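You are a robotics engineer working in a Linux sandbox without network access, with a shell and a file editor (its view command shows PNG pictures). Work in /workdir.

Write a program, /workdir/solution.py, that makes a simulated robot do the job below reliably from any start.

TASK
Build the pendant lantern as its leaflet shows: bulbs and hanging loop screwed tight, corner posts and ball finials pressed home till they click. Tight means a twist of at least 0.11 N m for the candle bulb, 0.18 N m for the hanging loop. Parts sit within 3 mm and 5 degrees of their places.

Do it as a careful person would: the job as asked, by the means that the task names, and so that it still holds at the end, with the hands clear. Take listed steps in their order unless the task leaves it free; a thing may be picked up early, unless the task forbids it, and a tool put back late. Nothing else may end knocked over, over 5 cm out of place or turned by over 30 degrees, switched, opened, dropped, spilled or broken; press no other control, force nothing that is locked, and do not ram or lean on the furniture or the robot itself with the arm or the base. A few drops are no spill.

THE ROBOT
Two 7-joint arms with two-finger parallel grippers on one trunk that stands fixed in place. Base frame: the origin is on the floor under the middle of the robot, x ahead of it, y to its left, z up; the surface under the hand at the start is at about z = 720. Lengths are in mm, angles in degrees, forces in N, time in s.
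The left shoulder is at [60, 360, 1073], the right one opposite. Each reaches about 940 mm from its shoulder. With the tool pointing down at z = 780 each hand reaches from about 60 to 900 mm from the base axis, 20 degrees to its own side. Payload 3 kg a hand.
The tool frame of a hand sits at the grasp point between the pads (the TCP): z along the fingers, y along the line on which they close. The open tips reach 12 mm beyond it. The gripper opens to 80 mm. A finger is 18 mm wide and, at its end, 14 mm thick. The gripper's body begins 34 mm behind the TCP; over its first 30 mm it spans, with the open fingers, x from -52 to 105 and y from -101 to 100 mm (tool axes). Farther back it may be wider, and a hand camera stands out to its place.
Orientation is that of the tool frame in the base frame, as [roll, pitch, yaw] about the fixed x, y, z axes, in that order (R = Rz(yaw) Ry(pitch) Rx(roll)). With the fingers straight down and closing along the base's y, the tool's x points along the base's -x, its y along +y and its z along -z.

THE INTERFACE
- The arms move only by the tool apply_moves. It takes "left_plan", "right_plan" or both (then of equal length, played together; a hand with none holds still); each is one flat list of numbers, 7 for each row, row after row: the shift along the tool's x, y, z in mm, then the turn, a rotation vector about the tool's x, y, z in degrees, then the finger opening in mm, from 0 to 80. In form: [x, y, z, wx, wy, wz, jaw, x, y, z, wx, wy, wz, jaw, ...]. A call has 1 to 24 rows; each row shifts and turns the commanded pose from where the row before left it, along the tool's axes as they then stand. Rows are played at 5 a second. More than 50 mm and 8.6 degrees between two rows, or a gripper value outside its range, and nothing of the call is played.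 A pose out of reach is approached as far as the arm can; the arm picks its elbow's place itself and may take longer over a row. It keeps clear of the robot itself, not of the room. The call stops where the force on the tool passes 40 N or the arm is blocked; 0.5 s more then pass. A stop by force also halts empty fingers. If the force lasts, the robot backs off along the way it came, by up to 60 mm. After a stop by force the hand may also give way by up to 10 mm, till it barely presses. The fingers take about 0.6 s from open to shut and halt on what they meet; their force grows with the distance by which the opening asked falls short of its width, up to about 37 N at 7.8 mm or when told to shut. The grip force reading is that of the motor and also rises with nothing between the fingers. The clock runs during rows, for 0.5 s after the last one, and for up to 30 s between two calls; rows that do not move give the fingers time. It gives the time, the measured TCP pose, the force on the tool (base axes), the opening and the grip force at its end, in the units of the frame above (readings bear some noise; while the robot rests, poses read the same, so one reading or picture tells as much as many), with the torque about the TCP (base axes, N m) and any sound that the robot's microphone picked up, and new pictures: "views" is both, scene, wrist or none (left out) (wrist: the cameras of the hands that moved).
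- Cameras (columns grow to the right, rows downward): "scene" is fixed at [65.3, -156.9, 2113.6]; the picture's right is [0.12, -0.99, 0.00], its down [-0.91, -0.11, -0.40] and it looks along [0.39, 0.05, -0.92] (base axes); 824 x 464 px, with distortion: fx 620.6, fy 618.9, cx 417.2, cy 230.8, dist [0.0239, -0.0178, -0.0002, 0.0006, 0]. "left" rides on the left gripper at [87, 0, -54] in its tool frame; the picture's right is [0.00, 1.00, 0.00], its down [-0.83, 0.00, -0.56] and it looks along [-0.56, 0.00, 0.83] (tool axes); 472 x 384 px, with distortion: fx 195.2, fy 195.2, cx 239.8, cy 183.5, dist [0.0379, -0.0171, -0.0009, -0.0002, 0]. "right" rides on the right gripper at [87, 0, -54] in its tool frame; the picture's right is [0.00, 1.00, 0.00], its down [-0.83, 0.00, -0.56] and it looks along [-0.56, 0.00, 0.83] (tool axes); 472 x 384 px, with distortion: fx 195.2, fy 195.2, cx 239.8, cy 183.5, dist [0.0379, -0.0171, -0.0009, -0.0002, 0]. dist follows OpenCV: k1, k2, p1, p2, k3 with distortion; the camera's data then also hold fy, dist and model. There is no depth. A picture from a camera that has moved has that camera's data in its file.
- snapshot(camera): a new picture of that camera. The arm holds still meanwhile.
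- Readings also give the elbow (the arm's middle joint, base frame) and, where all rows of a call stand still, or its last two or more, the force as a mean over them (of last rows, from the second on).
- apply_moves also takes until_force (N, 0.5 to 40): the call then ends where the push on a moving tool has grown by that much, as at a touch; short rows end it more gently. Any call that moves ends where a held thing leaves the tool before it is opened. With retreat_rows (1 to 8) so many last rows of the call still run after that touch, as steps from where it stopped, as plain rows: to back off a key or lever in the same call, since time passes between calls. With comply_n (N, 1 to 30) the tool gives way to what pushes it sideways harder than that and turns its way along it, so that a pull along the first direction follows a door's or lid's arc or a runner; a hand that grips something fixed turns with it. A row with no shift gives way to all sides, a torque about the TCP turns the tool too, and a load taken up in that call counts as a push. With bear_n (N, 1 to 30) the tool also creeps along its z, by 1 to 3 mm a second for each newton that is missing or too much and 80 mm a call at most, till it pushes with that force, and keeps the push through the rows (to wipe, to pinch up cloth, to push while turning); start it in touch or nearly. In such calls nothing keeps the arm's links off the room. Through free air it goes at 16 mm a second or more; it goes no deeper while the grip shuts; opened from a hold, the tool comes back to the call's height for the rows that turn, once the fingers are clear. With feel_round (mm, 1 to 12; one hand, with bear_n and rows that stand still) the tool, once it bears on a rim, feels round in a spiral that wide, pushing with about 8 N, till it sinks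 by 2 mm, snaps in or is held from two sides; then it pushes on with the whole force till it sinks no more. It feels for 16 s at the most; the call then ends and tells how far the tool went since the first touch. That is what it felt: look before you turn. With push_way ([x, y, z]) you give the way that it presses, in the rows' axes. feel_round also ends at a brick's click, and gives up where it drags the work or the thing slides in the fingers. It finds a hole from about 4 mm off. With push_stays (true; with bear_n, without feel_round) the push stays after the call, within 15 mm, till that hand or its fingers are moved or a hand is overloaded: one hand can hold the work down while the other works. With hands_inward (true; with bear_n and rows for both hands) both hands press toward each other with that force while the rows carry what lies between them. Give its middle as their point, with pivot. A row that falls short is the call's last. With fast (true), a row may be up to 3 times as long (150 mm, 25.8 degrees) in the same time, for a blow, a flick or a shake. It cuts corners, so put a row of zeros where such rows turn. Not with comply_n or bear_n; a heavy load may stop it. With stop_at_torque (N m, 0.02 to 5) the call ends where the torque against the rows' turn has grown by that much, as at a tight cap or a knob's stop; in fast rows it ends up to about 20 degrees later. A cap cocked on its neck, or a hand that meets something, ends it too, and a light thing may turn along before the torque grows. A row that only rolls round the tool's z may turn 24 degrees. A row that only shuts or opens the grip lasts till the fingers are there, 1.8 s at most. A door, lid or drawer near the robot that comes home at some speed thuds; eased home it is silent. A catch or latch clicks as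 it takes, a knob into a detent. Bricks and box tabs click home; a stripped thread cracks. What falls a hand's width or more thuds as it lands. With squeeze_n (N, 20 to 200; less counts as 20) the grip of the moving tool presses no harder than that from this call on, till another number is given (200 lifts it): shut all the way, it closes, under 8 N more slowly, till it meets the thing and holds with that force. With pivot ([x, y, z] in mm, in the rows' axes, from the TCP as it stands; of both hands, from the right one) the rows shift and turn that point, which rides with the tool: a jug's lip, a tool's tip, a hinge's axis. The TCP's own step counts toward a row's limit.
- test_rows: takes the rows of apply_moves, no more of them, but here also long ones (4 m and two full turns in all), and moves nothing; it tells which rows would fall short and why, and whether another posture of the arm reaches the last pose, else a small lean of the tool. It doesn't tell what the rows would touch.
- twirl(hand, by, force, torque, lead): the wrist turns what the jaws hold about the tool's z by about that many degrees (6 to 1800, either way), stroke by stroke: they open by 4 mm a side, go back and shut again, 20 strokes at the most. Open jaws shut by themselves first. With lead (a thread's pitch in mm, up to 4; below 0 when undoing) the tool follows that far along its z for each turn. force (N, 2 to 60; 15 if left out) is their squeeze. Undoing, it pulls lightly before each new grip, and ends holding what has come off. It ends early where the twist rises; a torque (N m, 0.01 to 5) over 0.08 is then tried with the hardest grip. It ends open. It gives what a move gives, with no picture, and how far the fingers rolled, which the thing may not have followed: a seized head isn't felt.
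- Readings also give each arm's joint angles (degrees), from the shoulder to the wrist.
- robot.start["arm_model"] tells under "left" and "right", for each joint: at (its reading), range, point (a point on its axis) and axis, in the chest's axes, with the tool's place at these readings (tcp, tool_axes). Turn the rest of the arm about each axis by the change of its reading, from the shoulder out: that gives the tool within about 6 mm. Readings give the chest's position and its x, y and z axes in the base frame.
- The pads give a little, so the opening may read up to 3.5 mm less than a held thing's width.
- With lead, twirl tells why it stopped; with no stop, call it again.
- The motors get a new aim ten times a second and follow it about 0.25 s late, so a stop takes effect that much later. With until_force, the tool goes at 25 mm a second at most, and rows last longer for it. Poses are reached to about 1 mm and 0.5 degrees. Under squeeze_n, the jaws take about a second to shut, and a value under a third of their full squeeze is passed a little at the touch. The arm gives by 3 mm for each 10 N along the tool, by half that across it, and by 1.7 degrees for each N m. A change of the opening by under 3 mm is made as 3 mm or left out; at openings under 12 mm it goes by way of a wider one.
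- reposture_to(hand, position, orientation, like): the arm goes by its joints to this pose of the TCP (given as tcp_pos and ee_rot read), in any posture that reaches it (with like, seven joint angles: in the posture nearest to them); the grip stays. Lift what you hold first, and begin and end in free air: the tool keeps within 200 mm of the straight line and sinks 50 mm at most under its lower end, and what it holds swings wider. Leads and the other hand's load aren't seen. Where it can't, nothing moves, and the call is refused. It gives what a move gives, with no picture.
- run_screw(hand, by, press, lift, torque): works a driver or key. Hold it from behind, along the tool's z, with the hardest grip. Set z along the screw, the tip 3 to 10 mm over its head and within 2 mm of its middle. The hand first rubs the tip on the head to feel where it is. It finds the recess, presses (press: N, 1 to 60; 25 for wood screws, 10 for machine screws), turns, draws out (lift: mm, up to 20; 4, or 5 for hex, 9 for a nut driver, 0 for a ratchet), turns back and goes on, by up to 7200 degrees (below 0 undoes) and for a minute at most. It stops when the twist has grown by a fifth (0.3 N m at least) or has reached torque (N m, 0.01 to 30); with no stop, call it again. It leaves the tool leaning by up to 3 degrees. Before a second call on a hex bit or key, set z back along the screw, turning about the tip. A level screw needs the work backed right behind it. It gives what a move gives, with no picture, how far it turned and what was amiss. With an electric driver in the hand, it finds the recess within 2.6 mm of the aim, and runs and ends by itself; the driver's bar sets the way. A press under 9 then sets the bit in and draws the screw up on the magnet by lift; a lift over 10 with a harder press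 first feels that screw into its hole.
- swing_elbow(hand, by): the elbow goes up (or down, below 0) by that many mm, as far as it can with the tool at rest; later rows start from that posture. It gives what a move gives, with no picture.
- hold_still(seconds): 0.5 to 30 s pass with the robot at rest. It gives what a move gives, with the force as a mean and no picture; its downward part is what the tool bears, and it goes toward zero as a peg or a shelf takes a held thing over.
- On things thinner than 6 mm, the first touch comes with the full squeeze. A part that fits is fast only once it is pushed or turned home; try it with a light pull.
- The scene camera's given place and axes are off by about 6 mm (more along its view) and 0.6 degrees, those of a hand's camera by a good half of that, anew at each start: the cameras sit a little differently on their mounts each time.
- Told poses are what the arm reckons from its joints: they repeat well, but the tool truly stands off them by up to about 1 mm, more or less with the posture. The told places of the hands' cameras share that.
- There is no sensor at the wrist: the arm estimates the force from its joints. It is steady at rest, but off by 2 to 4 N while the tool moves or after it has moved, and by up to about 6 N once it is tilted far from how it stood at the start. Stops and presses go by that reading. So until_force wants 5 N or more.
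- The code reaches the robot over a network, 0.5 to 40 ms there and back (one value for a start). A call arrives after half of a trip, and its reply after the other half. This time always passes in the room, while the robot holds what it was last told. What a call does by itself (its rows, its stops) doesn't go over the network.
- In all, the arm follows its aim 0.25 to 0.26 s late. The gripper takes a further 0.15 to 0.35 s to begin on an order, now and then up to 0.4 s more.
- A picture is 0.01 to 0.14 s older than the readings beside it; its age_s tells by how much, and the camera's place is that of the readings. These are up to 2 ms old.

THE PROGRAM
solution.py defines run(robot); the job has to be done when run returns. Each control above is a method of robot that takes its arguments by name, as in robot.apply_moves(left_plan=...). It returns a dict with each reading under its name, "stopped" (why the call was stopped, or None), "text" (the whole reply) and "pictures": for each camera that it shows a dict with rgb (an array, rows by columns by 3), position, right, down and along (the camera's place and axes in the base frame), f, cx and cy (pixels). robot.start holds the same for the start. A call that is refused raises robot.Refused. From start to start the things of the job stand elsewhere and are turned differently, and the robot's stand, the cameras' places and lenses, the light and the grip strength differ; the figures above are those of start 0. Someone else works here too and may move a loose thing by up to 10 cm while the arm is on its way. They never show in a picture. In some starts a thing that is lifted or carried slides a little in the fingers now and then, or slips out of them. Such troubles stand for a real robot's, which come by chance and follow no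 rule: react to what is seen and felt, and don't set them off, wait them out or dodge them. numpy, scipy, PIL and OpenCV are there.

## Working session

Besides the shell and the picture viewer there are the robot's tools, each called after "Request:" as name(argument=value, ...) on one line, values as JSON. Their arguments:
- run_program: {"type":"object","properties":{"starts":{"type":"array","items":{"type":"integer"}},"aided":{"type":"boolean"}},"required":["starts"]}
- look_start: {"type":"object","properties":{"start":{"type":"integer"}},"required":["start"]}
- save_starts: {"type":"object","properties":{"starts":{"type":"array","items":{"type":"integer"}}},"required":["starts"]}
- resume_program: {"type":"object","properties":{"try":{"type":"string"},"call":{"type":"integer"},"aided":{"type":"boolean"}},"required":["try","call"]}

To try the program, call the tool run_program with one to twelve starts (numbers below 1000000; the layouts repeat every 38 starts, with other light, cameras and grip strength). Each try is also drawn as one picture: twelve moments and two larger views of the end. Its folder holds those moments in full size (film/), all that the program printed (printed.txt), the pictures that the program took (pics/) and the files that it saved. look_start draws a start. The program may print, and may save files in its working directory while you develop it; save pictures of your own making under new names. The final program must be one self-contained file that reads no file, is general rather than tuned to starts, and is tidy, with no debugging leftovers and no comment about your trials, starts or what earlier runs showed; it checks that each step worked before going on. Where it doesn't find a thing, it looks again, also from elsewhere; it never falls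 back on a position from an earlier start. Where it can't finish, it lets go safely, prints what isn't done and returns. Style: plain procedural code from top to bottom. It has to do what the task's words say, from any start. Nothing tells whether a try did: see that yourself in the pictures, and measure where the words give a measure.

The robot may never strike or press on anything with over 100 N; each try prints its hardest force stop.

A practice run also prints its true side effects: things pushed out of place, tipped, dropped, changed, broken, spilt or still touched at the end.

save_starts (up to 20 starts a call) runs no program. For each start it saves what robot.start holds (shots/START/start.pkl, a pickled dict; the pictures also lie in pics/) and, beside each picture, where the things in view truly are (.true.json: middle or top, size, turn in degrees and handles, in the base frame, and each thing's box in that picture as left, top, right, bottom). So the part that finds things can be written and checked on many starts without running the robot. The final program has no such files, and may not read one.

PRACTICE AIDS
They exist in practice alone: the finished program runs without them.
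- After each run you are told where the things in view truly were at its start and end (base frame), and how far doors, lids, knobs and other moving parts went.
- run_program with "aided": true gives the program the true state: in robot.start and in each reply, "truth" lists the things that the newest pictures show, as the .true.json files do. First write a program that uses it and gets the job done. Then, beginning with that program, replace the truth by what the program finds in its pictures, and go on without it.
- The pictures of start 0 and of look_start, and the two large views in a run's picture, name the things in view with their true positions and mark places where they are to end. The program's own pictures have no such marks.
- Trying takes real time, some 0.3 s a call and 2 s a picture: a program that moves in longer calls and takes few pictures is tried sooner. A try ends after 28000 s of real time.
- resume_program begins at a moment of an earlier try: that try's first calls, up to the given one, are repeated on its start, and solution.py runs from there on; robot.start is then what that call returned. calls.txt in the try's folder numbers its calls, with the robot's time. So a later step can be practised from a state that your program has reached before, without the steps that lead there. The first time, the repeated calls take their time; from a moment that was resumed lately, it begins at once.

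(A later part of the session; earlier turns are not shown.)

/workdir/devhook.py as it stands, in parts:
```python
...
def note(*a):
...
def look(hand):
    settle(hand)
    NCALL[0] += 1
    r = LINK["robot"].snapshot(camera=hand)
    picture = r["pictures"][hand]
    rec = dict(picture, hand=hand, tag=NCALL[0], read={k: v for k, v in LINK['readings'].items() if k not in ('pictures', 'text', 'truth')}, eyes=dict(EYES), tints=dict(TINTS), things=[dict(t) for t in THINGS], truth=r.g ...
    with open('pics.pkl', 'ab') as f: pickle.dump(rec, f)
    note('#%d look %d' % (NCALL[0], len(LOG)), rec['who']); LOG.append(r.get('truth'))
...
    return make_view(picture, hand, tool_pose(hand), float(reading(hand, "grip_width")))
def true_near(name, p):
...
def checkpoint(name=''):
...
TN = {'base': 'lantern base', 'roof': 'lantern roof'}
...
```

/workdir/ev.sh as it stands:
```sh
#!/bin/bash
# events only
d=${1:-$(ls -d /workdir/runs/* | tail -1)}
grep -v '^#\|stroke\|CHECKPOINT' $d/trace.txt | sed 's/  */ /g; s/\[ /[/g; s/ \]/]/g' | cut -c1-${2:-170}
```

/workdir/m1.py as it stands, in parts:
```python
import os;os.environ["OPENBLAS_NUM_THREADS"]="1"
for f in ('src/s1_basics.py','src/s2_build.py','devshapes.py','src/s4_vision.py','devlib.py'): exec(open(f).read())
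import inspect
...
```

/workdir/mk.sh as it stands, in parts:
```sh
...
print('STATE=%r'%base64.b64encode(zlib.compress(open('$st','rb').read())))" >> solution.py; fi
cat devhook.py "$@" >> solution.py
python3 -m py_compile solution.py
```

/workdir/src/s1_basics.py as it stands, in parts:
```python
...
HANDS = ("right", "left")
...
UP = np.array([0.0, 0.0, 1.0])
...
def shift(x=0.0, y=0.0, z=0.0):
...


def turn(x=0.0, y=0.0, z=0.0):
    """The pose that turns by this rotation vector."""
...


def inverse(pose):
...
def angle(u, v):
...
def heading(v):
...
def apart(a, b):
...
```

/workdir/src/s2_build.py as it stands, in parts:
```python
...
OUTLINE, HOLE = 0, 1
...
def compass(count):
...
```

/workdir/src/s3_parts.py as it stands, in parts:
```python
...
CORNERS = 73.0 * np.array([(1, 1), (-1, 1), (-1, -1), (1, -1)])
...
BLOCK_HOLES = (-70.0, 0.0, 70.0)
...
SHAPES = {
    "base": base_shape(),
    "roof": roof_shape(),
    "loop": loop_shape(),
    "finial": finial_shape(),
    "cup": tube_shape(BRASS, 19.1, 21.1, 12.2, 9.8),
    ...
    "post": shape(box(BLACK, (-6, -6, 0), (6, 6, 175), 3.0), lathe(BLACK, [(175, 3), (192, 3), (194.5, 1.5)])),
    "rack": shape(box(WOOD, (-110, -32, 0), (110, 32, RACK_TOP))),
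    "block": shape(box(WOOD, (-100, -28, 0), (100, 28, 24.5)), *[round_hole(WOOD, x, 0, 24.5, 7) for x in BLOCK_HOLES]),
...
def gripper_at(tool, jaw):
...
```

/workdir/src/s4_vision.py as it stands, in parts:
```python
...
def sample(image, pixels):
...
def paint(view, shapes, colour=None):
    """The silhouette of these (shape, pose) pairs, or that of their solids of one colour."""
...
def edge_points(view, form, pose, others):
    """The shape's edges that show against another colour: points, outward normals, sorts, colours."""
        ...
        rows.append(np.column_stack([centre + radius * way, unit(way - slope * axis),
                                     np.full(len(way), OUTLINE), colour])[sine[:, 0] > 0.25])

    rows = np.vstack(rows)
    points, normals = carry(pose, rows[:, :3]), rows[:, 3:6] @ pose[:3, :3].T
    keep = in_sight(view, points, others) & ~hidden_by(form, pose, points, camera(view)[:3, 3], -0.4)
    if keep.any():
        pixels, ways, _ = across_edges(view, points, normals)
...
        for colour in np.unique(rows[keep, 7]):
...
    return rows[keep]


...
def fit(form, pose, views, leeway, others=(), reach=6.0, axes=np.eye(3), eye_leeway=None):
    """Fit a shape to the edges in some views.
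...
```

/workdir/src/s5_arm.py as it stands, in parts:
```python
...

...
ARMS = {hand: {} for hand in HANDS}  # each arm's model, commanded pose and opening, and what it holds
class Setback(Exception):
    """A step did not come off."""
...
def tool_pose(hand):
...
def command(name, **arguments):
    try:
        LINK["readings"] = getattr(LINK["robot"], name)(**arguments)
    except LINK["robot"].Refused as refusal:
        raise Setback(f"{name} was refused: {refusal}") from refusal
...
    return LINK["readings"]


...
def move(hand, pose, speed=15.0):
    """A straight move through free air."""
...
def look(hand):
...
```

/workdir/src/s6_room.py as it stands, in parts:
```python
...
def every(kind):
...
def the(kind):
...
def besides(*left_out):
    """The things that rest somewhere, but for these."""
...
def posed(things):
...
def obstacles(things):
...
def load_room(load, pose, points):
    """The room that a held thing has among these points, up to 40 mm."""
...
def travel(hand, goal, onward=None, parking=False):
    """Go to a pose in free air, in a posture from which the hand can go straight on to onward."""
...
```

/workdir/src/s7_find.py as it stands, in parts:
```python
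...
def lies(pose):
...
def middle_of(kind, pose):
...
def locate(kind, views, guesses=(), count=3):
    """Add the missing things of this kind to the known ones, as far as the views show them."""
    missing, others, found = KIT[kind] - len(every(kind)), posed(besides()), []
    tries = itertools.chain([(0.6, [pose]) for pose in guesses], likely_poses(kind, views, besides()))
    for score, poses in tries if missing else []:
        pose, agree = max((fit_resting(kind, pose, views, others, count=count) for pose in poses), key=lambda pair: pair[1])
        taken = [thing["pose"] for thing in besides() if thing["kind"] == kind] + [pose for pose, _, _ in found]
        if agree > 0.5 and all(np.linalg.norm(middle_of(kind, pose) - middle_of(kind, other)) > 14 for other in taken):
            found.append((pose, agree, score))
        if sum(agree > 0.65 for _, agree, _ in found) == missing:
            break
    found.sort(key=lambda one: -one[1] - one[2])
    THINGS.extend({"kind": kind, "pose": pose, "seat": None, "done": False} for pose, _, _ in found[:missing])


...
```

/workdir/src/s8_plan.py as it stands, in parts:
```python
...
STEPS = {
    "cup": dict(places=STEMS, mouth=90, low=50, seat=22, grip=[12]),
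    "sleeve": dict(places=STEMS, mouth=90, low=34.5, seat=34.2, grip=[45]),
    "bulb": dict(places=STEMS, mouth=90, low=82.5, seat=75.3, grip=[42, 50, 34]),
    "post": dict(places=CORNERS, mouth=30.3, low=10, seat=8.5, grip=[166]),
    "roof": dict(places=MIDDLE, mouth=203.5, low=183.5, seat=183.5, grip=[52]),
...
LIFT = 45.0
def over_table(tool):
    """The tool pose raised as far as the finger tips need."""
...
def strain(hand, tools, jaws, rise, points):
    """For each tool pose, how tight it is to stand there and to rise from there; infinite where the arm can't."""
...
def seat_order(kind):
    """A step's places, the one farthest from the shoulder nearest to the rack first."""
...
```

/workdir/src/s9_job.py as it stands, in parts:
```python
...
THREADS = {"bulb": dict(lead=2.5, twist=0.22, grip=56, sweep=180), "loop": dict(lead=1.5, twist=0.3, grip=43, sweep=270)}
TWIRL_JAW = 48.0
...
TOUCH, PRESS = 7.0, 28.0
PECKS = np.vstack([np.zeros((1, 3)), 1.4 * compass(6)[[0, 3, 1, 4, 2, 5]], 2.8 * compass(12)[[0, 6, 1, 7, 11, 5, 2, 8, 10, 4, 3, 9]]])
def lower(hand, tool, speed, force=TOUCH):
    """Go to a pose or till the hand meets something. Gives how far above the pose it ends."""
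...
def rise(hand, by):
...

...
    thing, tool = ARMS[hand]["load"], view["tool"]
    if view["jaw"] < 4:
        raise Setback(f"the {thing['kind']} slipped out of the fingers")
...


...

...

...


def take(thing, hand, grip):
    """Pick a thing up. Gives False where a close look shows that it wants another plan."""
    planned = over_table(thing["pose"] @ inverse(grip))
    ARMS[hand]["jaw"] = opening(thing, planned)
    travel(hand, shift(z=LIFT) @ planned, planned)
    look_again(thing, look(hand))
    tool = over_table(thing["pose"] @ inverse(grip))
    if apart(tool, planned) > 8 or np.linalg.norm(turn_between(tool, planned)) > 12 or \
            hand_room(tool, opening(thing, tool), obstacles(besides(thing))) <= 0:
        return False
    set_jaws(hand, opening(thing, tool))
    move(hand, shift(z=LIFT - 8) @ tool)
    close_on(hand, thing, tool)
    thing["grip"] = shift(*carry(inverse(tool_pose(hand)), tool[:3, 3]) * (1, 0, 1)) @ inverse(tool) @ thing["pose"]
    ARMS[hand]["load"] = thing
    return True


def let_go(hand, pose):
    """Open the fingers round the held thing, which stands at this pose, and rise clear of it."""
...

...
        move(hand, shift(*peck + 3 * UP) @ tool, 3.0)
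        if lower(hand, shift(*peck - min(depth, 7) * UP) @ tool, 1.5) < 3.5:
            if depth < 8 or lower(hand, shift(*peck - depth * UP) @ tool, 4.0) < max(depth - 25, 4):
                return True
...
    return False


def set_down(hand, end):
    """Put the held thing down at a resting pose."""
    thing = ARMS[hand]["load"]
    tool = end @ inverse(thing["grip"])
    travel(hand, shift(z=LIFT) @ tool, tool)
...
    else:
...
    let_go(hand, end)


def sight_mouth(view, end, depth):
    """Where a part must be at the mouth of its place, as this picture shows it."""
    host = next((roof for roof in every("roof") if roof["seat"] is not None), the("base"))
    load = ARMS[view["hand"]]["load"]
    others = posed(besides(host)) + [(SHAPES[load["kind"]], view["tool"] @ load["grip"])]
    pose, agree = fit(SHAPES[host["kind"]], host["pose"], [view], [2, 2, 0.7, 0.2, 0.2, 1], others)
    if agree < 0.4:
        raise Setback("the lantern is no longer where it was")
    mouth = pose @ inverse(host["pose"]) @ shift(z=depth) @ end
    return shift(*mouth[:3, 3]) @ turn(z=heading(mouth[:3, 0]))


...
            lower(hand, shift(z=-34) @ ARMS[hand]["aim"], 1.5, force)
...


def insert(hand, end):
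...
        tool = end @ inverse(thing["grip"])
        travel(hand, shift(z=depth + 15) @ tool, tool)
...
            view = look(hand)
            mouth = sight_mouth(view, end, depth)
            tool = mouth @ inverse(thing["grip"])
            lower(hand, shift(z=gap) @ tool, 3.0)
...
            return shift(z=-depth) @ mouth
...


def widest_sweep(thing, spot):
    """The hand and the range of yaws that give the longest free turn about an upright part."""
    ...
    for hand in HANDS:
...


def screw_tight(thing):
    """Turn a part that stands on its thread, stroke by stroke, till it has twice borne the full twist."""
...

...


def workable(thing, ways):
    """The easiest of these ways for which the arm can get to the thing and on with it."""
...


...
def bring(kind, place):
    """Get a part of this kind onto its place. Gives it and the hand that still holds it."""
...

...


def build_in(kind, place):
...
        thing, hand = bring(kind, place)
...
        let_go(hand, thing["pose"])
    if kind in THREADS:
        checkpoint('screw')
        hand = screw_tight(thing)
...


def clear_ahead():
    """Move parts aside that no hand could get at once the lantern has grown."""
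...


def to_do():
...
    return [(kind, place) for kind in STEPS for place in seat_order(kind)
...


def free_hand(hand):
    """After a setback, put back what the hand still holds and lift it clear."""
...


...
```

View /workdir/v/a.png

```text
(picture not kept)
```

```bash
cd /workdir && python3 - <<'E'
s=open('src/s4_vision.py').read()
old=s[s.index("        shapes = [(form, pose)] + others + gripper_at"):s.index("    return rows[keep]")]
new='''        around = others + gripper_at(view["tool"], view["jaw"])
        for colour in np.unique(rows[keep, 7]):
            own, other = paint(view, [(form, pose)], colour), paint(view, around, colour)
            backed = sample(own | other, pixels + 2.5 * ways) | sample(other, pixels)
            keep &= ~((backed > 0) & (rows[:, 7] == colour) & (rows[:, 6] == OUTLINE))
'''
open('src/s4_vision.py','w').write(s.replace(old,new))

s=open('src/s5_arm.py').read()
s=s.replace('LINK = {}  # the robot and its latest readings','LINK = {"clicks": 0}  # the robot, its latest readings and the clicks heard so far')
s=s.replace('''from refusal
    return LINK["readings"]''','''from refusal
    LINK["clicks"] += any(sound in str(LINK["readings"].get("heard")) for sound in ("snap", "click"))
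    return LINK["readings"]''')
open('src/s5_arm.py','w').write(s)

s=open('src/s7_find.py').read()
s=s.replace('{"kind": kind, "pose": pose, "seat": None} for','{"kind": kind, "pose": pose, "seat": None, "done": False} for')
open('src/s7_find.py','w').write(s)

s=open('src/s9_job.py').read()
def swap(a,b,new):
    global s
    i=s.index(a);j=s.index(b,i) if b else len(s)
    s=s[:i]+new+s[j:]
swap('def check_load(','def take(','''def seen_grip(hand, view, off):
    """How the held thing sits in the fingers, and whether it has slid by more than so many mm."""
    thing, tool = ARMS[hand]["load"], view["tool"]
    if view["jaw"] < 4:
        raise Setback(f"the {thing['kind']} slipped out of the fingers")
    (near, near_agree), (far, far_agree) = [
        fit(SHAPES[thing["kind"]], tool @ thing["grip"], [view], [by, 0.2, by, 0.3, 1.5 * by, 0.3 * by], posed(besides()),
            2 + 2.5 * by, tool[:3, :3]) for by in (off, 4)]
    slid = far_agree > max(near_agree + 0.04, 0.5) and apart(near, far) > 2
    return inverse(tool) @ (far if slid else near) if slid or near_agree > 0.5 else thing["grip"], slid


def check_load(hand, hover, view):
    """Measure the grip near a pose, where the held thing stands out best from what is behind it."""
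    load, others, points = ARMS[hand]["load"], posed(besides()), obstacles(besides())
    tools = [hover] + [shift(*out * (way + 0.25 * UP)) @ hover for out in (40, 80) for way in compass(8)]
    costs = strain(hand, tools, [view["jaw"]] * len(tools), 0, points)
    tools = [hover] + [tool for tool, cost in zip(tools, costs) if cost < 8 and load_room(load, tool, points) > 10]

    def worth(tool):
        edges = edge_points({**view, "tool": tool}, SHAPES[load["kind"]], tool @ load["grip"], others)
        return len(edges) * (1 - apart(tool, hover) / 2000)

    travel(hand, max(tools, key=worth))
    load["grip"] = seen_grip(hand, look(hand), 0.8)[0]


''')
swap('def set_down(','def sight_mouth(','''def peck_in(hand, tool, depth, pecks):
    """From just over a tool pose at a mouth, go so deep into it, trying these offsets. Tells whether it went."""
    for peck in pecks @ turn(z=heading(tool[:3, 1]) + 90)[:3, :3].T:
        move(hand, shift(*peck + 3 * UP) @ tool, 3.0)
        if lower(hand, shift(*peck - min(depth, 7) * UP) @ tool, 1.5) < 3.5:
            if depth < 8 or lower(hand, shift(*peck - depth * UP) @ tool, 4.0) < max(depth - 25, 4):
                return True
        rise(hand, tool[2, 3] + 5 - ARMS[hand]["aim"][2, 3])
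    return False


def set_down(hand, end):
    """Put the held thing down at a resting pose."""
    thing = ARMS[hand]["load"]
    tool = end @ inverse(thing["grip"])
    travel(hand, shift(z=LIFT) @ tool, tool)
    if thing["kind"] == "post" and not lies(end):
        down = peck_in(hand, shift(z=RACK_TOP - RACK_FLOOR) @ tool, RACK_TOP - RACK_FLOOR, PECKS)
    else:
        down = lower(hand, over_table(tool), 4.0) < 8
    if not down:
        raise Setback(f"something is in the way of setting the {thing['kind']} down")
    let_go(hand, end)


''')
swap('def insert(','def widest_sweep(','''def press_home(hand, clicks):
    """Push the held part straight down. Tells whether a click has been heard, beyond so many."""
    for force in (PRESS, PRESS + 6):
        if LINK["clicks"] == clicks:
            lower(hand, shift(z=-34) @ ARMS[hand]["aim"], 1.5, force)
    return LINK["clicks"] > clicks


def insert(hand, end):
    """Bring the held part over its place, lower it there and press it home if it clicks. Gives its pose."""
    thing, view, clicks = ARMS[hand]["load"], look(hand), LINK["clicks"]
    kind, depth = thing["kind"], STEPS[thing["kind"]]["mouth"] - STEPS[thing["kind"]]["low"]
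    seen_grip(hand, view, 0.8)
    for attempt, pecks in enumerate((PECKS[:7], PECKS[:7], PECKS)):
        check_load(hand, shift(z=depth + 15) @ end @ inverse(thing["grip"]), view)
        tool = end @ inverse(thing["grip"])
        travel(hand, shift(z=depth + 15) @ tool, tool)
        for gap in (7, 4):
            view = look(hand)
            mouth = sight_mouth(view, end, depth)
            tool = mouth @ inverse(thing["grip"])
            lower(hand, shift(z=gap) @ tool, 3.0)
        doubtful = seen_grip(hand, view, 0.3)[1] and attempt == 0
        if not doubtful and peck_in(hand, tool, depth, pecks) and (kind not in CLICKING or press_home(hand, clicks)):
            return shift(z=-depth) @ mouth
        rise(hand, tool[2, 3] + 15 - ARMS[hand]["aim"][2, 3])
    raise Setback(f"the {kind} does not go onto its place")


''')
swap('def check_seat(','def workable(','''def check_seat(hand, thing):
    """See that a part sits where it belongs, and count it as done."""
    kind, seat = thing["kind"], thing["seat"].copy()
    seat[2, 3] = STEPS[kind]["seat"]
    home = the("base")["pose"] @ seat
    home[:3, :3] = thing["pose"][:3, :3]
    pose, agree = fit(SHAPES[kind], home, [look(hand)], [1, 1, 3, 0.3, 0.3, 2], posed(besides(thing)))
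    note('   SEAT', kind, pose[:3, 3] - home[:3, 3], '%.2f' % agree)
    thing.update(pose=home, seat=inverse(the("base")["pose"]) @ home, done=True)


''')
s=s.replace('''        check_load(hand, look(hand), 0.7)
''','')
swap('def build_in(','def clear_ahead(','''def occupant(kind, place):
    return next((thing for thing in every(kind)
                 if thing["seat"] is not None and np.allclose(thing["seat"][:2, 3], place, atol=5)), None)


def build_in(kind, place):
    thing, hand = occupant(kind, place), HANDS[0]
    if thing is None:
        thing, hand = bring(kind, place)
        thing["seat"] = inverse(the("base")["pose"]) @ thing["pose"]
        thing["seat"][:3, 3] = *place, STEPS[kind]["low"]
        let_go(hand, thing["pose"])
    if kind in THREADS:
        checkpoint('screw')
        hand = screw_tight(thing)
    check_seat(hand, thing)


''')
swap('def to_do(','def free_hand(','''def to_do():
    """The kinds and places that are not done yet, in the leaflet's order."""
    return [(kind, place) for kind in STEPS for place in seat_order(kind)
            if not (occupant(kind, place) and occupant(kind, place)["done"])]


''')
s=s.replace('TOUCH, PRESS = 7.0, 28.0','CLICKING = ("post", "finial")\nTOUCH, PRESS = 7.0, 28.0')
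open('src/s9_job.py','w').write(s)
s=open('src/s3_parts.py').read()
s=s.replace('RACK_SLOTS, RACK_FLOOR = (-84.0, -28.0, 28.0, 84.0), 8.0','RACK_SLOTS, RACK_FLOOR, RACK_TOP = (-84.0, -28.0, 28.0, 84.0), 8.0, 36.0').replace('(110, 32, 36)','(110, 32, RACK_TOP)')
open('src/s3_parts.py','w').write(s)

s=open('devhook.py').read()
s=s.replace('''LOG.append(r.get('truth'))
''','''LOG.append(r.get('truth'))
    t = ARMS[hand]['load']
    if t is not None:
        P = tool_pose(hand) @ t['grip']; m = middle_of(t['kind'], P); tr = true_near(TN.get(t['kind'], t['kind']), m)
        if tr: note('   held', t['kind'], 'true-belief in tool', (tr[0] - m) @ tool_pose(hand)[:3, :3], 'tilt %.1f/%.1f' % (angle(P[:3, 2], UP), tr[1]))
''')
open('devhook.py','w').write(s)
E
cat > skip.py <<'E'
for _k in ('cup','sleeve','bulb'): del STEPS[_k]
E
./mk.sh - skip.py; grep -n "heard" runs/028_start6/trace.txt | cut -c1-60,200-420 | head -3
```

```text
244:#529 t1138 l 23 {'until_force': 28.0} [ 753.3 -135.7  89on the tool changed by as much as was asked; the commanded pose now lies on the row's line, as far along as the tool got {'heard': 'snap'}
282:#554 t1176 l 23 {'until_force': 28.0} [742.7  11.  893.5as much as was asked; the commanded pose now lies on the row's line, as far along as the tool got {'heard': 'snap'}
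```

Request:
run_program(starts=[3,4,5,6,11,12,13,14], aided=true)

```text
start 3: the program ran to its end; ended at 754 s after 353 calls; force stops 0; side effects: none; picture: runs/029_start3/film.png
truly, at the start (base frame, mm): lantern base middle [701.0, -58.0, 765.0], turned 89.0 degrees; drip cup middle [667.0, -227.0, 726.0], turned 23.0 degrees; candle sleeve middle [553.0, -353.0, 747.0], turned 7.0 degrees; drip cup middle [575.0, -164.0, 726.0], turned -176.0 degrees; candle sleeve middle [546.0, 35.0, 747.0], turned 62.0 degrees; drip cup middle [832.0, 28.0, 726.0], turned -72.0 degrees; candle sleeve middle [824.0, -146.0, 747.0], turned 77.0 degrees; lantern roof middle [779.0, 173.0, 756.0], turned -90.0 degrees; crown collar middle [619.0, -298.0, 726.0], turned 50.0 degrees; candle bulb middle [689.0, -433.0, 736.0], turned 78.0 degrees; candle bulb middle [901.0, -283.0, 736.0], turned -84.0 degrees; candle bulb middle [544.0, -263.0, 736.0], turned 151.0 degrees; corner post middle [586.0, 324.0, 825.0], turned -95.0 degrees; ball finial middle [555.0, -117.0, 729.0], turned -62.0 degrees; corner post middle [642.0, 319.0, 825.0], turned -95.0 degrees; ball finial middle [570.0, 135.0, 729.0], turned 141.0 degrees
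truly, at the end (base frame, mm): lantern base middle [701.0, -58.0, 765.0], turned 89.0 degrees; drip cup middle [667.0, -227.0, 726.0], turned 23.0 degrees; candle sleeve middle [553.0, -353.0, 747.0], turned 7.0 degrees; drip cup middle [575.0, -164.0, 726.0], turned -176.0 degrees; candle sleeve middle [546.0, 35.0, 747.0], turned 62.0 degrees; drip cup middle [832.0, 28.0, 726.0], turned -72.0 degrees; candle sleeve middle [824.0, -146.0, 747.0], turned 77.0 degrees; lantern roof middle [701.0, -59.0, 939.0], turned -91.0 degrees; crown collar middle [619.0, -298.0, 726.0], turned 50.0 degrees; candle bulb middle [689.0, -433.0, 736.0], turned 78.0 degrees; candle bulb middle [901.0, -283.0, 736.0], turned -84.0 degrees; candle bulb middle [544.0, -263.0, 736.0], turned 151.0 degrees; corner post middle [630.0, 16.0, 826.0], turned -91.0 degrees; ball finial middle [555.0, -117.0, 729.0], turned -62.0 degrees; corner post middle [627.0, -130.0, 826.0], turned -91.0 degrees; ball finial middle [570.0, 135.0, 729.0], turned 141.0 degrees
Setback: there is no clear way for the right hand.
Setback: there is no clear way for the right hand.
Setback: there is no clear way for the right hand.
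Setback: there is no clear way for the right hand.

start 4: the program ran to its end; ended at 950 s after 481 calls; force stops 0; side effects: none; picture: runs/029_start4/film.png
truly, at the start (base frame, mm): lantern base middle [661.0, 63.0, 765.0], turned -83.0 degrees; drip cup middle [639.0, -199.0, 726.0], turned 107.0 degrees; candle sleeve middle [478.0, -212.0, 747.0], turned 175.0 degrees; drip cup middle [832.0, 78.0, 726.0], turned 159.0 degrees; candle sleeve middle [817.0, -193.0, 747.0], turned 52.0 degrees; drip cup middle [547.0, -133.0, 726.0], turned 162.0 degrees; candle sleeve middle [474.0, 89.0, 747.0], turned 6.0 degrees; lantern roof middle [718.0, 271.0, 756.0], turned -88.0 degrees; crown collar middle [612.0, -382.0, 726.0], turned 11.0 degrees; candle bulb middle [599.0, -162.0, 736.0], turned 142.0 degrees; candle bulb middle [498.0, -7.0, 736.0], turned -147.0 degrees; candle bulb middle [558.0, -61.0, 736.0], turned 115.0 degrees; corner post middle [497.0, 438.0, 825.0], turned -98.0 degrees; ball finial middle [477.0, 247.0, 729.0], turned 150.0 degrees; corner post middle [553.0, 430.0, 825.0], turned -98.0 degrees; ball finial middle [515.0, 145.0, 729.0], turned -31.0 degrees
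truly, at the end (base frame, mm): lantern base middle [662.0, 63.0, 765.0], turned -84.0 degrees; drip cup middle [639.0, -199.0, 726.0], turned 107.0 degrees; candle sleeve middle [478.0, -212.0, 747.0], turned 175.0 degrees; drip cup middle [832.0, 78.0, 726.0], turned 159.0 degrees; candle sleeve middle [817.0, -193.0, 747.0], turned 52.0 degrees; drip cup middle [547.0, -133.0, 726.0], turned 162.0 degrees; candle sleeve middle [474.0, 89.0, 747.0], turned 6.0 degrees; lantern roof middle [661.0, 62.0, 939.0], turned -84.0 degrees; crown collar middle [662.0, 61.0, 961.0], turned 17.0 degrees; candle bulb middle [599.0, -162.0, 736.0], turned 142.0 degrees; candle bulb middle [498.0, -7.0, 736.0], turned -147.0 degrees; candle bulb middle [558.0, -61.0, 736.0], turned 115.0 degrees; corner post middle [581.0, 127.0, 826.0], turned -83.0 degrees; ball finial middle [743.0, -2.0, 928.0], turned -112.0 degrees; corner post middle [726.0, 143.0, 826.0], turned -84.0 degrees; ball finial middle [597.0, -18.0, 928.0], turned -155.0 degrees

start 5: the program ran to its end; ended at 417 s after 296 calls; force stops 0; side effects: none; picture: runs/029_start5/film.png
truly, at the start (base frame, mm): lantern base middle [627.0, -8.0, 765.0], turned -82.0 degrees; drip cup middle [464.0, 127.0, 726.0], turned 101.0 degrees; candle sleeve middle [702.0, -162.0, 747.0], turned 87.0 degrees; drip cup middle [820.0, -167.0, 726.0], turned 116.0 degrees; candle sleeve middle [762.0, -26.0, 747.0], turned -38.0 degrees; drip cup middle [691.0, -447.0, 726.0], turned -150.0 degrees; candle sleeve middle [443.0, 35.0, 747.0], turned 53.0 degrees; lantern roof middle [660.0, 215.0, 756.0], turned -175.0 degrees; crown collar middle [815.0, -254.0, 726.0], turned -166.0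 degrees; candle bulb middle [614.0, -156.0, 736.0], turned -71.0 degrees; candle bulb middle [404.0, -243.0, 736.0], turned -179.0 degrees; candle bulb middle [738.0, -204.0, 736.0], turned -156.0 degrees; corner post middle [592.0, 387.0, 825.0], turned -93.0 degrees; ball finial middle [435.0, -71.0, 729.0], turned 9.0 degrees; corner post middle [648.0, 384.0, 825.0], turned -93.0 degrees; ball finial middle [421.0, 293.0, 729.0], turned -142.0 degrees
truly, at the end (base frame, mm): lantern base middle [626.0, -9.0, 765.0], turned -81.0 degrees; drip cup middle [464.0, 127.0, 726.0], turned 101.0 degrees; candle sleeve middle [702.0, -162.0, 747.0], turned 87.0 degrees; drip cup middle [820.0, -167.0, 726.0], turned 116.0 degrees; candle sleeve middle [762.0, -26.0, 747.0], turned -38.0 degrees; drip cup middle [691.0, -447.0, 726.0], turned -150.0 degrees; candle sleeve middle [443.0, 35.0, 747.0], turned 53.0 degrees; lantern roof middle [660.0, 215.0, 756.0], turned -175.0 degrees; crown collar middle [815.0, -254.0, 726.0], turned -166.0 degrees; candle bulb middle [614.0, -156.0, 736.0], turned -71.0 degrees; candle bulb middle [404.0, -243.0, 736.0], turned -179.0 degrees; candle bulb middle [738.0, -204.0, 736.0], turned -156.0 degrees; corner post middle [687.0, 74.0, 826.0], turned -81.0 degrees; ball finial middle [435.0, -71.0, 729.0], turned 9.0 degrees; corner post middle [710.0, -70.0, 826.0], turned -81.0 degrees; ball finial middle [421.0, 293.0, 729.0], turned -142.0 degrees
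Setback: stopped in row 16 (left hand): the held thing left the tool; the commanded pose is now the measured one.
Setback: a post is no longer where it was.
Setback: no post is within reach.
Setback: no post is within reach.

start 6: the program ran to its end; ended at 2262 s after 1404 calls; force stops 1, the hardest at 42 N; side effects: none; picture: runs/029_start6/film.png
truly, at the start (base frame, mm): lantern base middle [675.0, -68.0, 765.0], turned 5.0 degrees; drip cup middle [526.0, -241.0, 726.0], turned 144.0 degrees; candle sleeve middle [614.0, -234.0, 747.0], turned 143.0 degrees; drip cup middle [429.0, -279.0, 726.0], turned -2.0 degrees; candle sleeve middle [724.0, -244.0, 747.0], turned 50.0 degrees; drip cup middle [462.0, -414.0, 726.0], turned 103.0 degrees; candle sleeve middle [704.0, -474.0, 747.0], turned -172.0 degrees; lantern roof middle [600.0, 161.0, 756.0], turned -83.0 degrees; crown collar middle [518.0, -135.0, 726.0], turned -61.0 degrees; candle bulb middle [744.0, -394.0, 736.0], turned 61.0 degrees; candle bulb middle [759.0, -337.0, 736.0], turned 166.0 degrees; candle bulb middle [480.0, -313.0, 736.0], turned -169.0 degrees; corner post middle [586.0, 341.0, 825.0], turned -95.0 degrees; ball finial middle [472.0, -14.0, 729.0], turned 101.0 degrees; corner post middle [642.0, 336.0, 825.0], turned -95.0 degrees; ball finial middle [449.0, -220.0, 729.0], turned 176.0 degrees
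truly, at the end (base frame, mm): lantern base middle [676.0, -69.0, 765.0], turned 6.0 degrees; drip cup middle [526.0, -241.0, 726.0], turned 144.0 degrees; candle sleeve middle [614.0, -234.0, 747.0], turned 143.0 degrees; drip cup middle [429.0, -279.0, 726.0], turned -2.0 degrees; candle sleeve middle [724.0, -244.0, 747.0], turned 50.0 degrees; drip cup middle [462.0, -414.0, 726.0], turned 103.0 degrees; candle sleeve middle [704.0, -474.0, 747.0], turned -172.0 degrees; lantern roof middle [676.0, -69.0, 939.0], turned -84.0 degrees; crown collar middle [677.0, -70.0, 961.0], turned -51.0 degrees; candle bulb middle [744.0, -394.0, 736.0], turned 61.0 degrees; candle bulb middle [759.0, -337.0, 736.0], turned 166.0 degrees; candle bulb middle [480.0, -313.0, 736.0], turned -169.0 degrees; corner post middle [756.0, -135.0, 826.0], turned -84.0 degrees; ball finial middle [741.0, 11.0, 927.0], turned 59.0 degrees; corner post middle [611.0, -149.0, 826.0], turned -84.0 degrees; ball finial middle [596.0, -4.0, 927.0], turned 170.0 degrees
Setback: the finial does not go onto its place.
Setback: the finial does not go onto its place.
Setback: the finial does not go onto its place.
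Setback: the finial does not go onto its place.
Setback: the finial does not go onto its place.
Setback: the finial does not go onto its place.
Setback: the finial does not go onto its place.
Setback: the finial does not go onto its place.

start 11: the program ran to its end; ended at 1414 s after 879 calls; force stops 0; side effects: none; picture: runs/029_start11/film.png
truly, at the start (base frame, mm): lantern base middle [716.0, -47.0, 765.0], turned 179.0 degrees; drip cup middle [512.0, 45.0, 726.0], turned -102.0 degrees; candle sleeve middle [659.0, -433.0, 747.0], turned 8.0 degrees; drip cup middle [529.0, -140.0, 726.0], turned -20.0 degrees; candle sleeve middle [661.0, -201.0, 747.0], turned 46.0 degrees; drip cup middle [917.0, -309.0, 726.0], turned 30.0 degrees; candle sleeve middle [590.0, -137.0, 747.0], turned -12.0 degrees; lantern roof middle [675.0, 159.0, 756.0], turned -168.0 degrees; crown collar middle [590.0, -69.0, 726.0], turned 129.0 degrees; candle bulb middle [770.0, -231.0, 736.0], turned -89.0 degrees; candle bulb middle [857.0, -203.0, 736.0], turned 70.0 degrees; candle bulb middle [761.0, -415.0, 736.0], turned 105.0 degrees; corner post middle [591.0, 334.0, 825.0], turned -92.0 degrees; ball finial middle [591.0, -213.0, 729.0], turned -56.0 degrees; corner post middle [647.0, 332.0, 825.0], turned -92.0 degrees; ball finial middle [501.0, -23.0, 729.0], turned -111.0 degrees
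truly, at the end (base frame, mm): lantern base middle [717.0, -47.0, 765.0], turned 179.0 degrees; drip cup middle [507.0, 38.0, 726.0], turned -112.0 degrees; candle sleeve middle [659.0, -433.0, 747.0], turned 8.0 degrees; drip cup middle [529.0, -140.0, 726.0], turned -20.0 degrees; candle sleeve middle [661.0, -201.0, 747.0], turned 46.0 degrees; drip cup middle [917.0, -309.0, 726.0], turned 30.0 degrees; candle sleeve middle [590.0, -137.0, 747.0], turned -12.0 degrees; lantern roof middle [717.0, -47.0, 939.0], turned 179.0 degrees; crown collar middle [717.0, -48.0, 961.0], turned 129.0 degrees; candle bulb middle [770.0, -231.0, 736.0], turned -89.0 degrees; candle bulb middle [857.0, -203.0, 736.0], turned 70.0 degrees; candle bulb middle [761.0, -415.0, 736.0], turned 105.0 degrees; ball finial middle [792.0, 24.0, 928.0], turned 66.0 degrees; corner post middle [646.0, 27.0, 826.0], turned -91.0 degrees; ball finial middle [788.0, -122.0, 928.0], turned -102.0 degrees; corner post middle [642.0, -119.0, 826.0], turned -91.0 degrees
Setback: stopped in row 4 (right hand): the held thing left the tool; the commanded pose is now the measured one.
Setback: a roof is no longer where it was.
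Setback: stopped in row 6 (left hand): the held thing left the tool; the commanded pose is now the measured one.
Setback: stopped in row 16 (left hand): the held thing left the tool; the commanded pose is now the measured one.
Setback: the finial does not go onto its place.
Setback: no loop is within reach.
Setback: no loop is within reach.
Setback: no loop is within reach.
Setback: no loop is within reach.

start 12: the program ran to its end; ended at 1170 s after 759 calls; force stops 0; side effects: ln loop is still touched; picture: runs/029_start12/film.png
truly, at the start (base frame, mm): lantern base middle [663.0, -1.0, 765.0], turned -79.0 degrees; drip cup middle [552.0, -234.0, 726.0], turned -69.0 degrees; candle sleeve middle [646.0, -134.0, 747.0], turned -52.0 degrees; drip cup middle [476.0, -26.0, 726.0], turned 21.0 degrees; candle sleeve middle [494.0, -206.0, 747.0], turned -9.0 degrees; drip cup middle [823.0, -220.0, 726.0], turned -86.0 degrees; candle sleeve middle [789.0, -138.0, 747.0], turned -131.0 degrees; lantern roof middle [651.0, 212.0, 756.0], turned -81.0 degrees; crown collar middle [697.0, -214.0, 726.0], turned 36.0 degrees; candle bulb middle [421.0, -284.0, 736.0], turned 123.0 degrees; candle bulb middle [664.0, -440.0, 735.0], turned -148.0 degrees; candle bulb middle [473.0, -97.0, 736.0], turned 34.0 degrees; corner post middle [560.0, 372.0, 825.0], turned -81.0 degrees; ball finial middle [438.0, 35.0, 729.0], turned -177.0 degrees; corner post middle [615.0, 380.0, 825.0], turned -81.0 degrees; ball finial middle [465.0, 380.0, 729.0], turned -97.0 degrees
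truly, at the end (base frame, mm): lantern base middle [664.0, 0.0, 765.0], turned -79.0 degrees; drip cup middle [552.0, -234.0, 726.0], turned -69.0 degrees; candle sleeve middle [646.0, -134.0, 747.0], turned -52.0 degrees; drip cup middle [476.0, -26.0, 726.0], turned 21.0 degrees; candle sleeve middle [494.0, -206.0, 747.0], turned -9.0 degrees; drip cup middle [823.0, -220.0, 726.0], turned -86.0 degrees; candle sleeve middle [789.0, -138.0, 747.0], turned -131.0 degrees; lantern roof middle [664.0, 0.0, 939.0], turned -79.0 degrees; crown collar middle [664.0, -1.0, 961.0], turned 32.0 degrees; candle bulb middle [421.0, -284.0, 736.0], turned 123.0 degrees; candle bulb middle [664.0, -440.0, 735.0], turned -148.0 degrees; candle bulb middle [473.0, -97.0, 736.0], turned 34.0 degrees; corner post middle [749.0, -58.0, 826.0], turned -79.0 degrees; ball finial middle [749.0, -58.0, 928.0], turned -109.0 degrees; corner post middle [606.0, -86.0, 826.0], turned -79.0 degrees; ball finial middle [606.0, -86.0, 928.0], turned -164.0 degrees
Setback: the finial does not go onto its place.
Setback: the finial does not go onto its place.
Setback: the finial does not go onto its place.
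Setback: something is in the way of setting the loop down.
Setback: something is in the way of setting the loop down.
Setback: something is in the way of setting the loop down.
Setback: something is in the way of setting the loop down.

start 13: the program ran to its end; ended at 937 s after 455 calls; force stops 0; side effects: none; picture: runs/029_start13/film.png
truly, at the start (base frame, mm): lantern base middle [534.0, -154.0, 765.0], turned 87.0 degrees; drip cup middle [894.0, -219.0, 726.0], turned 43.0 degrees; candle sleeve middle [701.0, -183.0, 747.0], turned 119.0 degrees; drip cup middle [546.0, -322.0, 726.0], turned 114.0 degrees; candle sleeve middle [403.0, -160.0, 747.0], turned 94.0 degrees; drip cup middle [747.0, -279.0, 726.0], turned -48.0 degrees; candle sleeve middle [433.0, -314.0, 747.0], turned 83.0 degrees; lantern roof middle [639.0, 89.0, 756.0], turned -63.0 degrees; crown collar middle [714.0, -122.0, 726.0], turned 58.0 degrees; candle bulb middle [747.0, -450.0, 736.0], turned -144.0 degrees; candle bulb middle [400.0, -238.0, 736.0], turned -122.0 degrees; candle bulb middle [440.0, -482.0, 736.0], turned 155.0 degrees; corner post middle [547.0, 274.0, 825.0], turned -87.0 degrees; ball finial middle [431.0, 90.0, 729.0], turned -100.0 degrees; corner post middle [603.0, 277.0, 825.0], turned -87.0 degrees; ball finial middle [470.0, 34.0, 729.0], turned 123.0 degrees
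truly, at the end (base frame, mm): lantern base middle [534.0, -153.0, 765.0], turned 87.0 degrees; drip cup middle [894.0, -219.0, 726.0], turned 43.0 degrees; candle sleeve middle [701.0, -183.0, 747.0], turned 119.0 degrees; drip cup middle [546.0, -322.0, 726.0], turned 114.0 degrees; candle sleeve middle [403.0, -160.0, 747.0], turned 94.0 degrees; drip cup middle [747.0, -279.0, 726.0], turned -48.0 degrees; candle sleeve middle [433.0, -314.0, 747.0], turned 83.0 degrees; lantern roof middle [534.0, -153.0, 939.0], turned -94.0 degrees; crown collar middle [534.0, -154.0, 961.0], turned 129.0 degrees; candle bulb middle [747.0, -450.0, 736.0], turned -144.0 degrees; candle bulb middle [400.0, -238.0, 736.0], turned -122.0 degrees; candle bulb middle [440.0, -482.0, 736.0], turned 155.0 degrees; corner post middle [603.0, -230.0, 826.0], turned -93.0 degrees; ball finial middle [611.0, -84.0, 928.0], turned 38.0 degrees; corner post middle [457.0, -223.0, 826.0], turned -93.0 degrees; ball finial middle [465.0, -77.0, 928.0], turned -180.0 degrees

start 14: the program ran to its end; ended at 1441 s after 947 calls; force stops 0; side effects: ln finial0 is still touched; picture: runs/029_start14/film.png
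truly, at the start (base frame, mm): lantern base middle [662.0, -136.0, 765.0], turned -86.0 degrees; drip cup middle [715.0, -321.0, 726.0], turned 36.0 degrees; candle sleeve middle [569.0, 13.0, 747.0], turned 125.0 degrees; drip cup middle [810.0, -91.0, 726.0], turned 10.0 degrees; candle sleeve middle [488.0, -331.0, 747.0], turned 91.0 degrees; drip cup middle [834.0, -342.0, 726.0], turned 155.0 degrees; candle sleeve middle [777.0, -276.0, 747.0], turned 56.0 degrees; lantern roof middle [713.0, 100.0, 756.0], turned -88.0 degrees; crown collar middle [796.0, -203.0, 726.0], turned 56.0 degrees; candle bulb middle [502.0, -487.0, 736.0], turned 82.0 degrees; candle bulb middle [594.0, -270.0, 736.0], turned 114.0 degrees; candle bulb middle [805.0, -417.0, 736.0], turned 128.0 degrees; corner post middle [572.0, 276.0, 825.0], turned -89.0 degrees; ball finial middle [570.0, 106.0, 729.0], turned -125.0 degrees; corner post middle [628.0, 277.0, 825.0], turned -89.0 degrees; ball finial middle [510.0, 116.0, 729.0], turned -21.0 degrees
truly, at the end (base frame, mm): lantern base middle [662.0, -137.0, 765.0], turned -87.0 degrees; drip cup middle [715.0, -321.0, 726.0], turned 36.0 degrees; candle sleeve middle [569.0, 13.0, 747.0], turned 125.0 degrees; drip cup middle [810.0, -91.0, 726.0], turned 10.0 degrees; candle sleeve middle [488.0, -331.0, 747.0], turned 91.0 degrees; drip cup middle [834.0, -342.0, 726.0], turned 155.0 degrees; candle sleeve middle [777.0, -276.0, 747.0], turned 56.0 degrees; lantern roof middle [662.0, -137.0, 939.0], turned -87.0 degrees; crown collar middle [501.0, -211.0, 726.0], turned 56.0 degrees; candle bulb middle [502.0, -487.0, 736.0], turned 82.0 degrees; candle bulb middle [594.0, -270.0, 736.0], turned 114.0 degrees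; candle bulb middle [805.0, -417.0, 736.0], turned 128.0 degrees; corner post middle [739.0, -206.0, 826.0], turned -87.0 degrees; ball finial middle [375.0, 557.0, 1076.0], turned -65.0 degrees; corner post middle [593.0, -214.0, 826.0], turned -87.0 degrees; ball finial middle [730.0, -60.0, 928.0], turned 67.0 degrees
Setback: the finial does not go onto its place.
Setback: the finial does not go onto its place.
Setback: the finial does not go onto its place.
Setback: the finial does not go onto its place.
Setback: the finial does not go onto its place.
Setback: the finial does not go onto its place.
```

```bash
cd /workdir; cat > seg.sh <<'E'
#!/bin/bash
# seg.sh run start from to [width]: trace lines between call numbers
awk -v a=$3 -v b=$4 '/^#/{n=substr($1,2)+0} n>=a&&n<=b' /workdir/runs/$(printf %03d $1)_start$2/trace.txt | grep -v ' [rl] 1  ' | sed "s/ q \[[^]]*\]//; s/stopped in row//; s/([a-z]* hand): the force on the tool changed by as much as was asked[^{]*/FORCE /; s/{'until_force': /uf/; s/{'squeeze_n': 200}/jaw/; s/\(look [0-9]*\) .*/\1/; s/  */ /g; s/\[ /[/g; s/ \]/]/g" | cut -c1-${5:-200}
E
chmod +x seg.sh; ./ev.sh runs/029_start4 | grep -v 'fit \|held' ; grep twirl runs/029_start{4,13}/trace.txt | sed "s/.*twirl//; s/'force.*0.3}//; s/ q \[[^]]*\]//; s/  */ /g" | cut -c1-200
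```

```text
PLAN post left [663.4 413.9 728.] tilt 0.1 dir -108 yaw 171.1 pick [-8.9 -0. 0.1] to [742.2 -1.7 730.] [6.6 -0. 0.]
 SEAT post [0.1 0.3 -0.4] 0.89
PLAN post left [552.2 429.3 728.] tilt 0.2 dir 56 yaw 171.4 pick [-8.6 0.1 -0.2] to [725.4 143.3 730.] [6.6 -0. 0.]
 SEAT post [0.3 0.3 0.2] 0.97
PLAN post left [607.5 421.5 728.] tilt 0.1 dir 63 yaw 174.6 pick [-5.4 0. -0.1] to [597.2 -18.5 730.] [6.6 -0. 0.]
 SEAT post [0.1 0.4 -0.4] 1.00
PLAN post left [498.1 438.8 728.] tilt 0.4 dir -133 yaw 167.8 pick [-12.2 -0.2 0.3] to [580.4 126.5 730.] [6.6 -0. 0.]
 SEAT post [0.2 0.3 -0.1] 1.00
PLAN roof left [717.7 271.2 720.] tilt 0.0 dir -47 yaw 1.9 pick [-43.1 0. 0.] to [661.3 62.4 903.5] [-38.4 -0. 0.]
 SEAT roof [1.4 -0.4 -0.3] 0.91
PLAN finial right [467.9 235.9 728.] tilt 88.0 dir 50 yaw 139.8 pick [49.8 -2. -0.] to [742.2 -1.7 916.] [96.6 -90. 0.]
 SEAT finial [0.2 -0.7 -0.] 0.94
PLAN finial left [582. 315.2 728.1] tilt 88.0 dir -58 yaw 31.8 pick [-58.2 -2. -0.] to [725.4 143.3 916.] [-98.4 -90. -0.]
 SEAT finial [1. -0.4 -0.9] 0.67
PLAN finial left [523.9 155.3 728.] tilt 87.9 dir -133 yaw -42.8 pick [27.2 -15. -0.] to [560.5 196.2 728.] [-107.8 -15. -0.]
PLAN finial left [560.5 196.2 728.] tilt 87.9 dir 92 yaw -177.8 pick [-87.8 -12.9 0.] to [597.2 -18.5 916.] [-143.4 75. -0.]
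PLAN finial left [556.3 196.6 728.] tilt 88.0 dir 74 yaw 163.7 pick [-106.3 -13. -0.] to [597.2 -18.5 916.] [-143.3 75. -0.]
 SEAT finial [-0.7 -0.1 0.8] 1.00
PLAN finial left [809.8 142.8 728.] tilt 88.0 dir 170 yaw -100.2 pick [79.8 45. -0.] to [672.1 321.3 728.] [-145.2 45. -0.]
PLAN finial left [784.8 146.8 728.] tilt 88.0 dir -8 yaw 82.4 pick [82.4 45. 0.] to [688.4 299.1 728.] [-142.6 45. 0.]
PLAN finial left [688.4 299.1 728.] tilt 88.0 dir 127 yaw -142.6 pick [-52.6 2. -0.] to [580.4 126.5 916.] [96.6 90. -0.]
 SEAT finial [0.9 0.7 -0.9] 0.87
PLAN collar right [612.1 -383.3 720.] tilt 0.0 dir -51 yaw -0.0 pick [105. -0. 0.] to [661.3 62.4 955.5] [111.6 -0. -0.]
 SEAT collar [0.8 -0.4 -2.2] 1.00
PLAN loop right [749.6 -116.6 734.9] tilt 103.7 dir -3 yaw 86.6 pick [176.6 -13.7 -0.] to [661.3 62.4 973.5] [171.6 90. -0.]
 SEAT loop [0.4 -0.5 0.] 0.84
 {'by': 143.73792919682217, [ 661.6 61.5 1015.7] [-59.8 -0.1 -0. ] F [0.7 1. 1.5] w 13.6 0.0 {'fingers rolled': 144.0, 'strokes': 2}
 {'by': 178.0, [ 661.8 61.4 1014.5] [-58.5 0.3 0.3] F [-0.2 1.4 0.8] w 13.6 0.0 {'fingers rolled': 178.0, 'strokes': 2}
 {'by': 178.0, [ 661.3 61.4 1014.3] [-56. -0. -0.2] F [-1. 0.1 1.1] w 13.6 0.0 {'fingers rolled': 178.0, 'strokes': 2}
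 {'by': 178.0, [ 661.9 60.7 1013.2] [-54.5 0.1 -0.1] F [-1.3 0.2 -0.3] w 13.6 0.2 {'fingers rolled': 178.0, 'strokes': 2}
 {'by': 178.0, [ 661.1 61.7 1013. ] [-51.9 0. -0.1] F [-0.4 0.1 1.5] w 13.6 0.1 {'fingers rolled': 178.0, 'strokes': 2}
 {'by': 178.0, [ 661.4 61.7 1011.9] [-60.7 -0.5 0.4] F [-0.8 0. 1.5] w 33.6 0.1 {'fingers rolled': 178.0, 'strokes': 4}
 {'by': 178.0, [ 661.7 61.6 1011.4] [-48.4 0.1 -0.1] F [-0.5 -0.1 0.1] w 13.6 0.0 {'fingers rolled': 178.0, 'strokes': 2}
 {'by': 178.0, [ 661.3 61.3 1010.9] [-45.7 -0.1 0.3] F [-1.8 0.2 -0.3] w 13.6 0.0 {'fingers rolled': 178.0, 'strokes': 2}
 {'by': 178.0, [ 661.6 61.6 1010.9] [56.4 0.2 0.2] F [-0.4 0.2 -1.1] w 13.6 0.1 the twist at the wrist rose to the torque asked for {'fingers rolled': 64.0, 'strokes': 3}
 {'by': 129.73792919682222, [ 661.8 61.8 1007.1] [56.1 0.1 0.2] F [-0.4 0.3 0.6] w 16.1 0.1 the twist at the wrist rose to the torque asked for {'fingers rolled': 12.0, 'strokes': 2}
 {'by': 178.0, [ 534.4 -153.9 1014.8] [-4.1 0.1 -0. ] F [1.1 0.4 0.7] w 13.6 0.0 {'fingers rolled': 178.0, 'strokes': 2}
 {'by': 178.0, [ 534.1 -154. 1014.1] [-1.8 -0.2 -0.2] F [1.4 0.5 1. ] w 13.6 0.0 {'fingers rolled': 178.0, 'strokes': 2}
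 {'by': 178.0, [ 533.8 -154.2 1013.1] [ 0. -0.1 0. ] F [-0.7 -0.3 0.9] w 13.6 0.0 {'fingers rolled': 178.0, 'strokes': 2}
 {'by': 178.0, [ 534.7 -153.8 1012.7] [2.2 0.1 0.2] F [-1.2 0.8 0.4] w 13.6 0.0 {'fingers rolled': 178.0, 'strokes': 2}
 {'by': 178.0, [ 533.8 -154. 1012.5] [ 3.7 0. -0.1] F [-0.1 -1.1 1.5] w 13.6 0.1 {'fingers rolled': 178.0, 'strokes': 2}
 {'by': 178.0, [ 533.8 -153.8 1011.8] [5.8 0.2 0. ] F [-0.9 -0.2 1.1] w 13.6 0.0 {'fingers rolled': 178.0, 'strokes': 2}
 {'by': 178.0, [ 533.9 -153.9 1010.8] [ 8.5 -0.3 -0.2] F [-1.2 -0.1 1.2] w 13.6 0.0 {'fingers rolled': 178.0, 'strokes': 2}
 {'by': 178.0, [ 533.7 -153.7 1010.7] [93.1 -0.2 -0.1] F [-0.2 0.2 0.8] w 33.5 0.1 it turns too hard, or the strokes slip, at about 0.12 N m {'fingers rolled': 70.0, 'strokes': 3}
 {'by': 178.0, [ 534.4 -154.2 1010. ] [-15.1 -0.1 0.2] F [0.2 0.4 0. ] w 33.5 0.1 the twist at the wrist rose to the torque asked for {'fingers rolled': 113.0, 'strokes': 3}
 {'by': 178.0, [ 534.2 -153.7 1010.1] [160.1 0. 0. ] F [-1.1 1.4 1. ] w 13.8 0.0 the twist at the wrist rose to the torque asked for {'fingers rolled': 12.0, 'strokes': 2}
```

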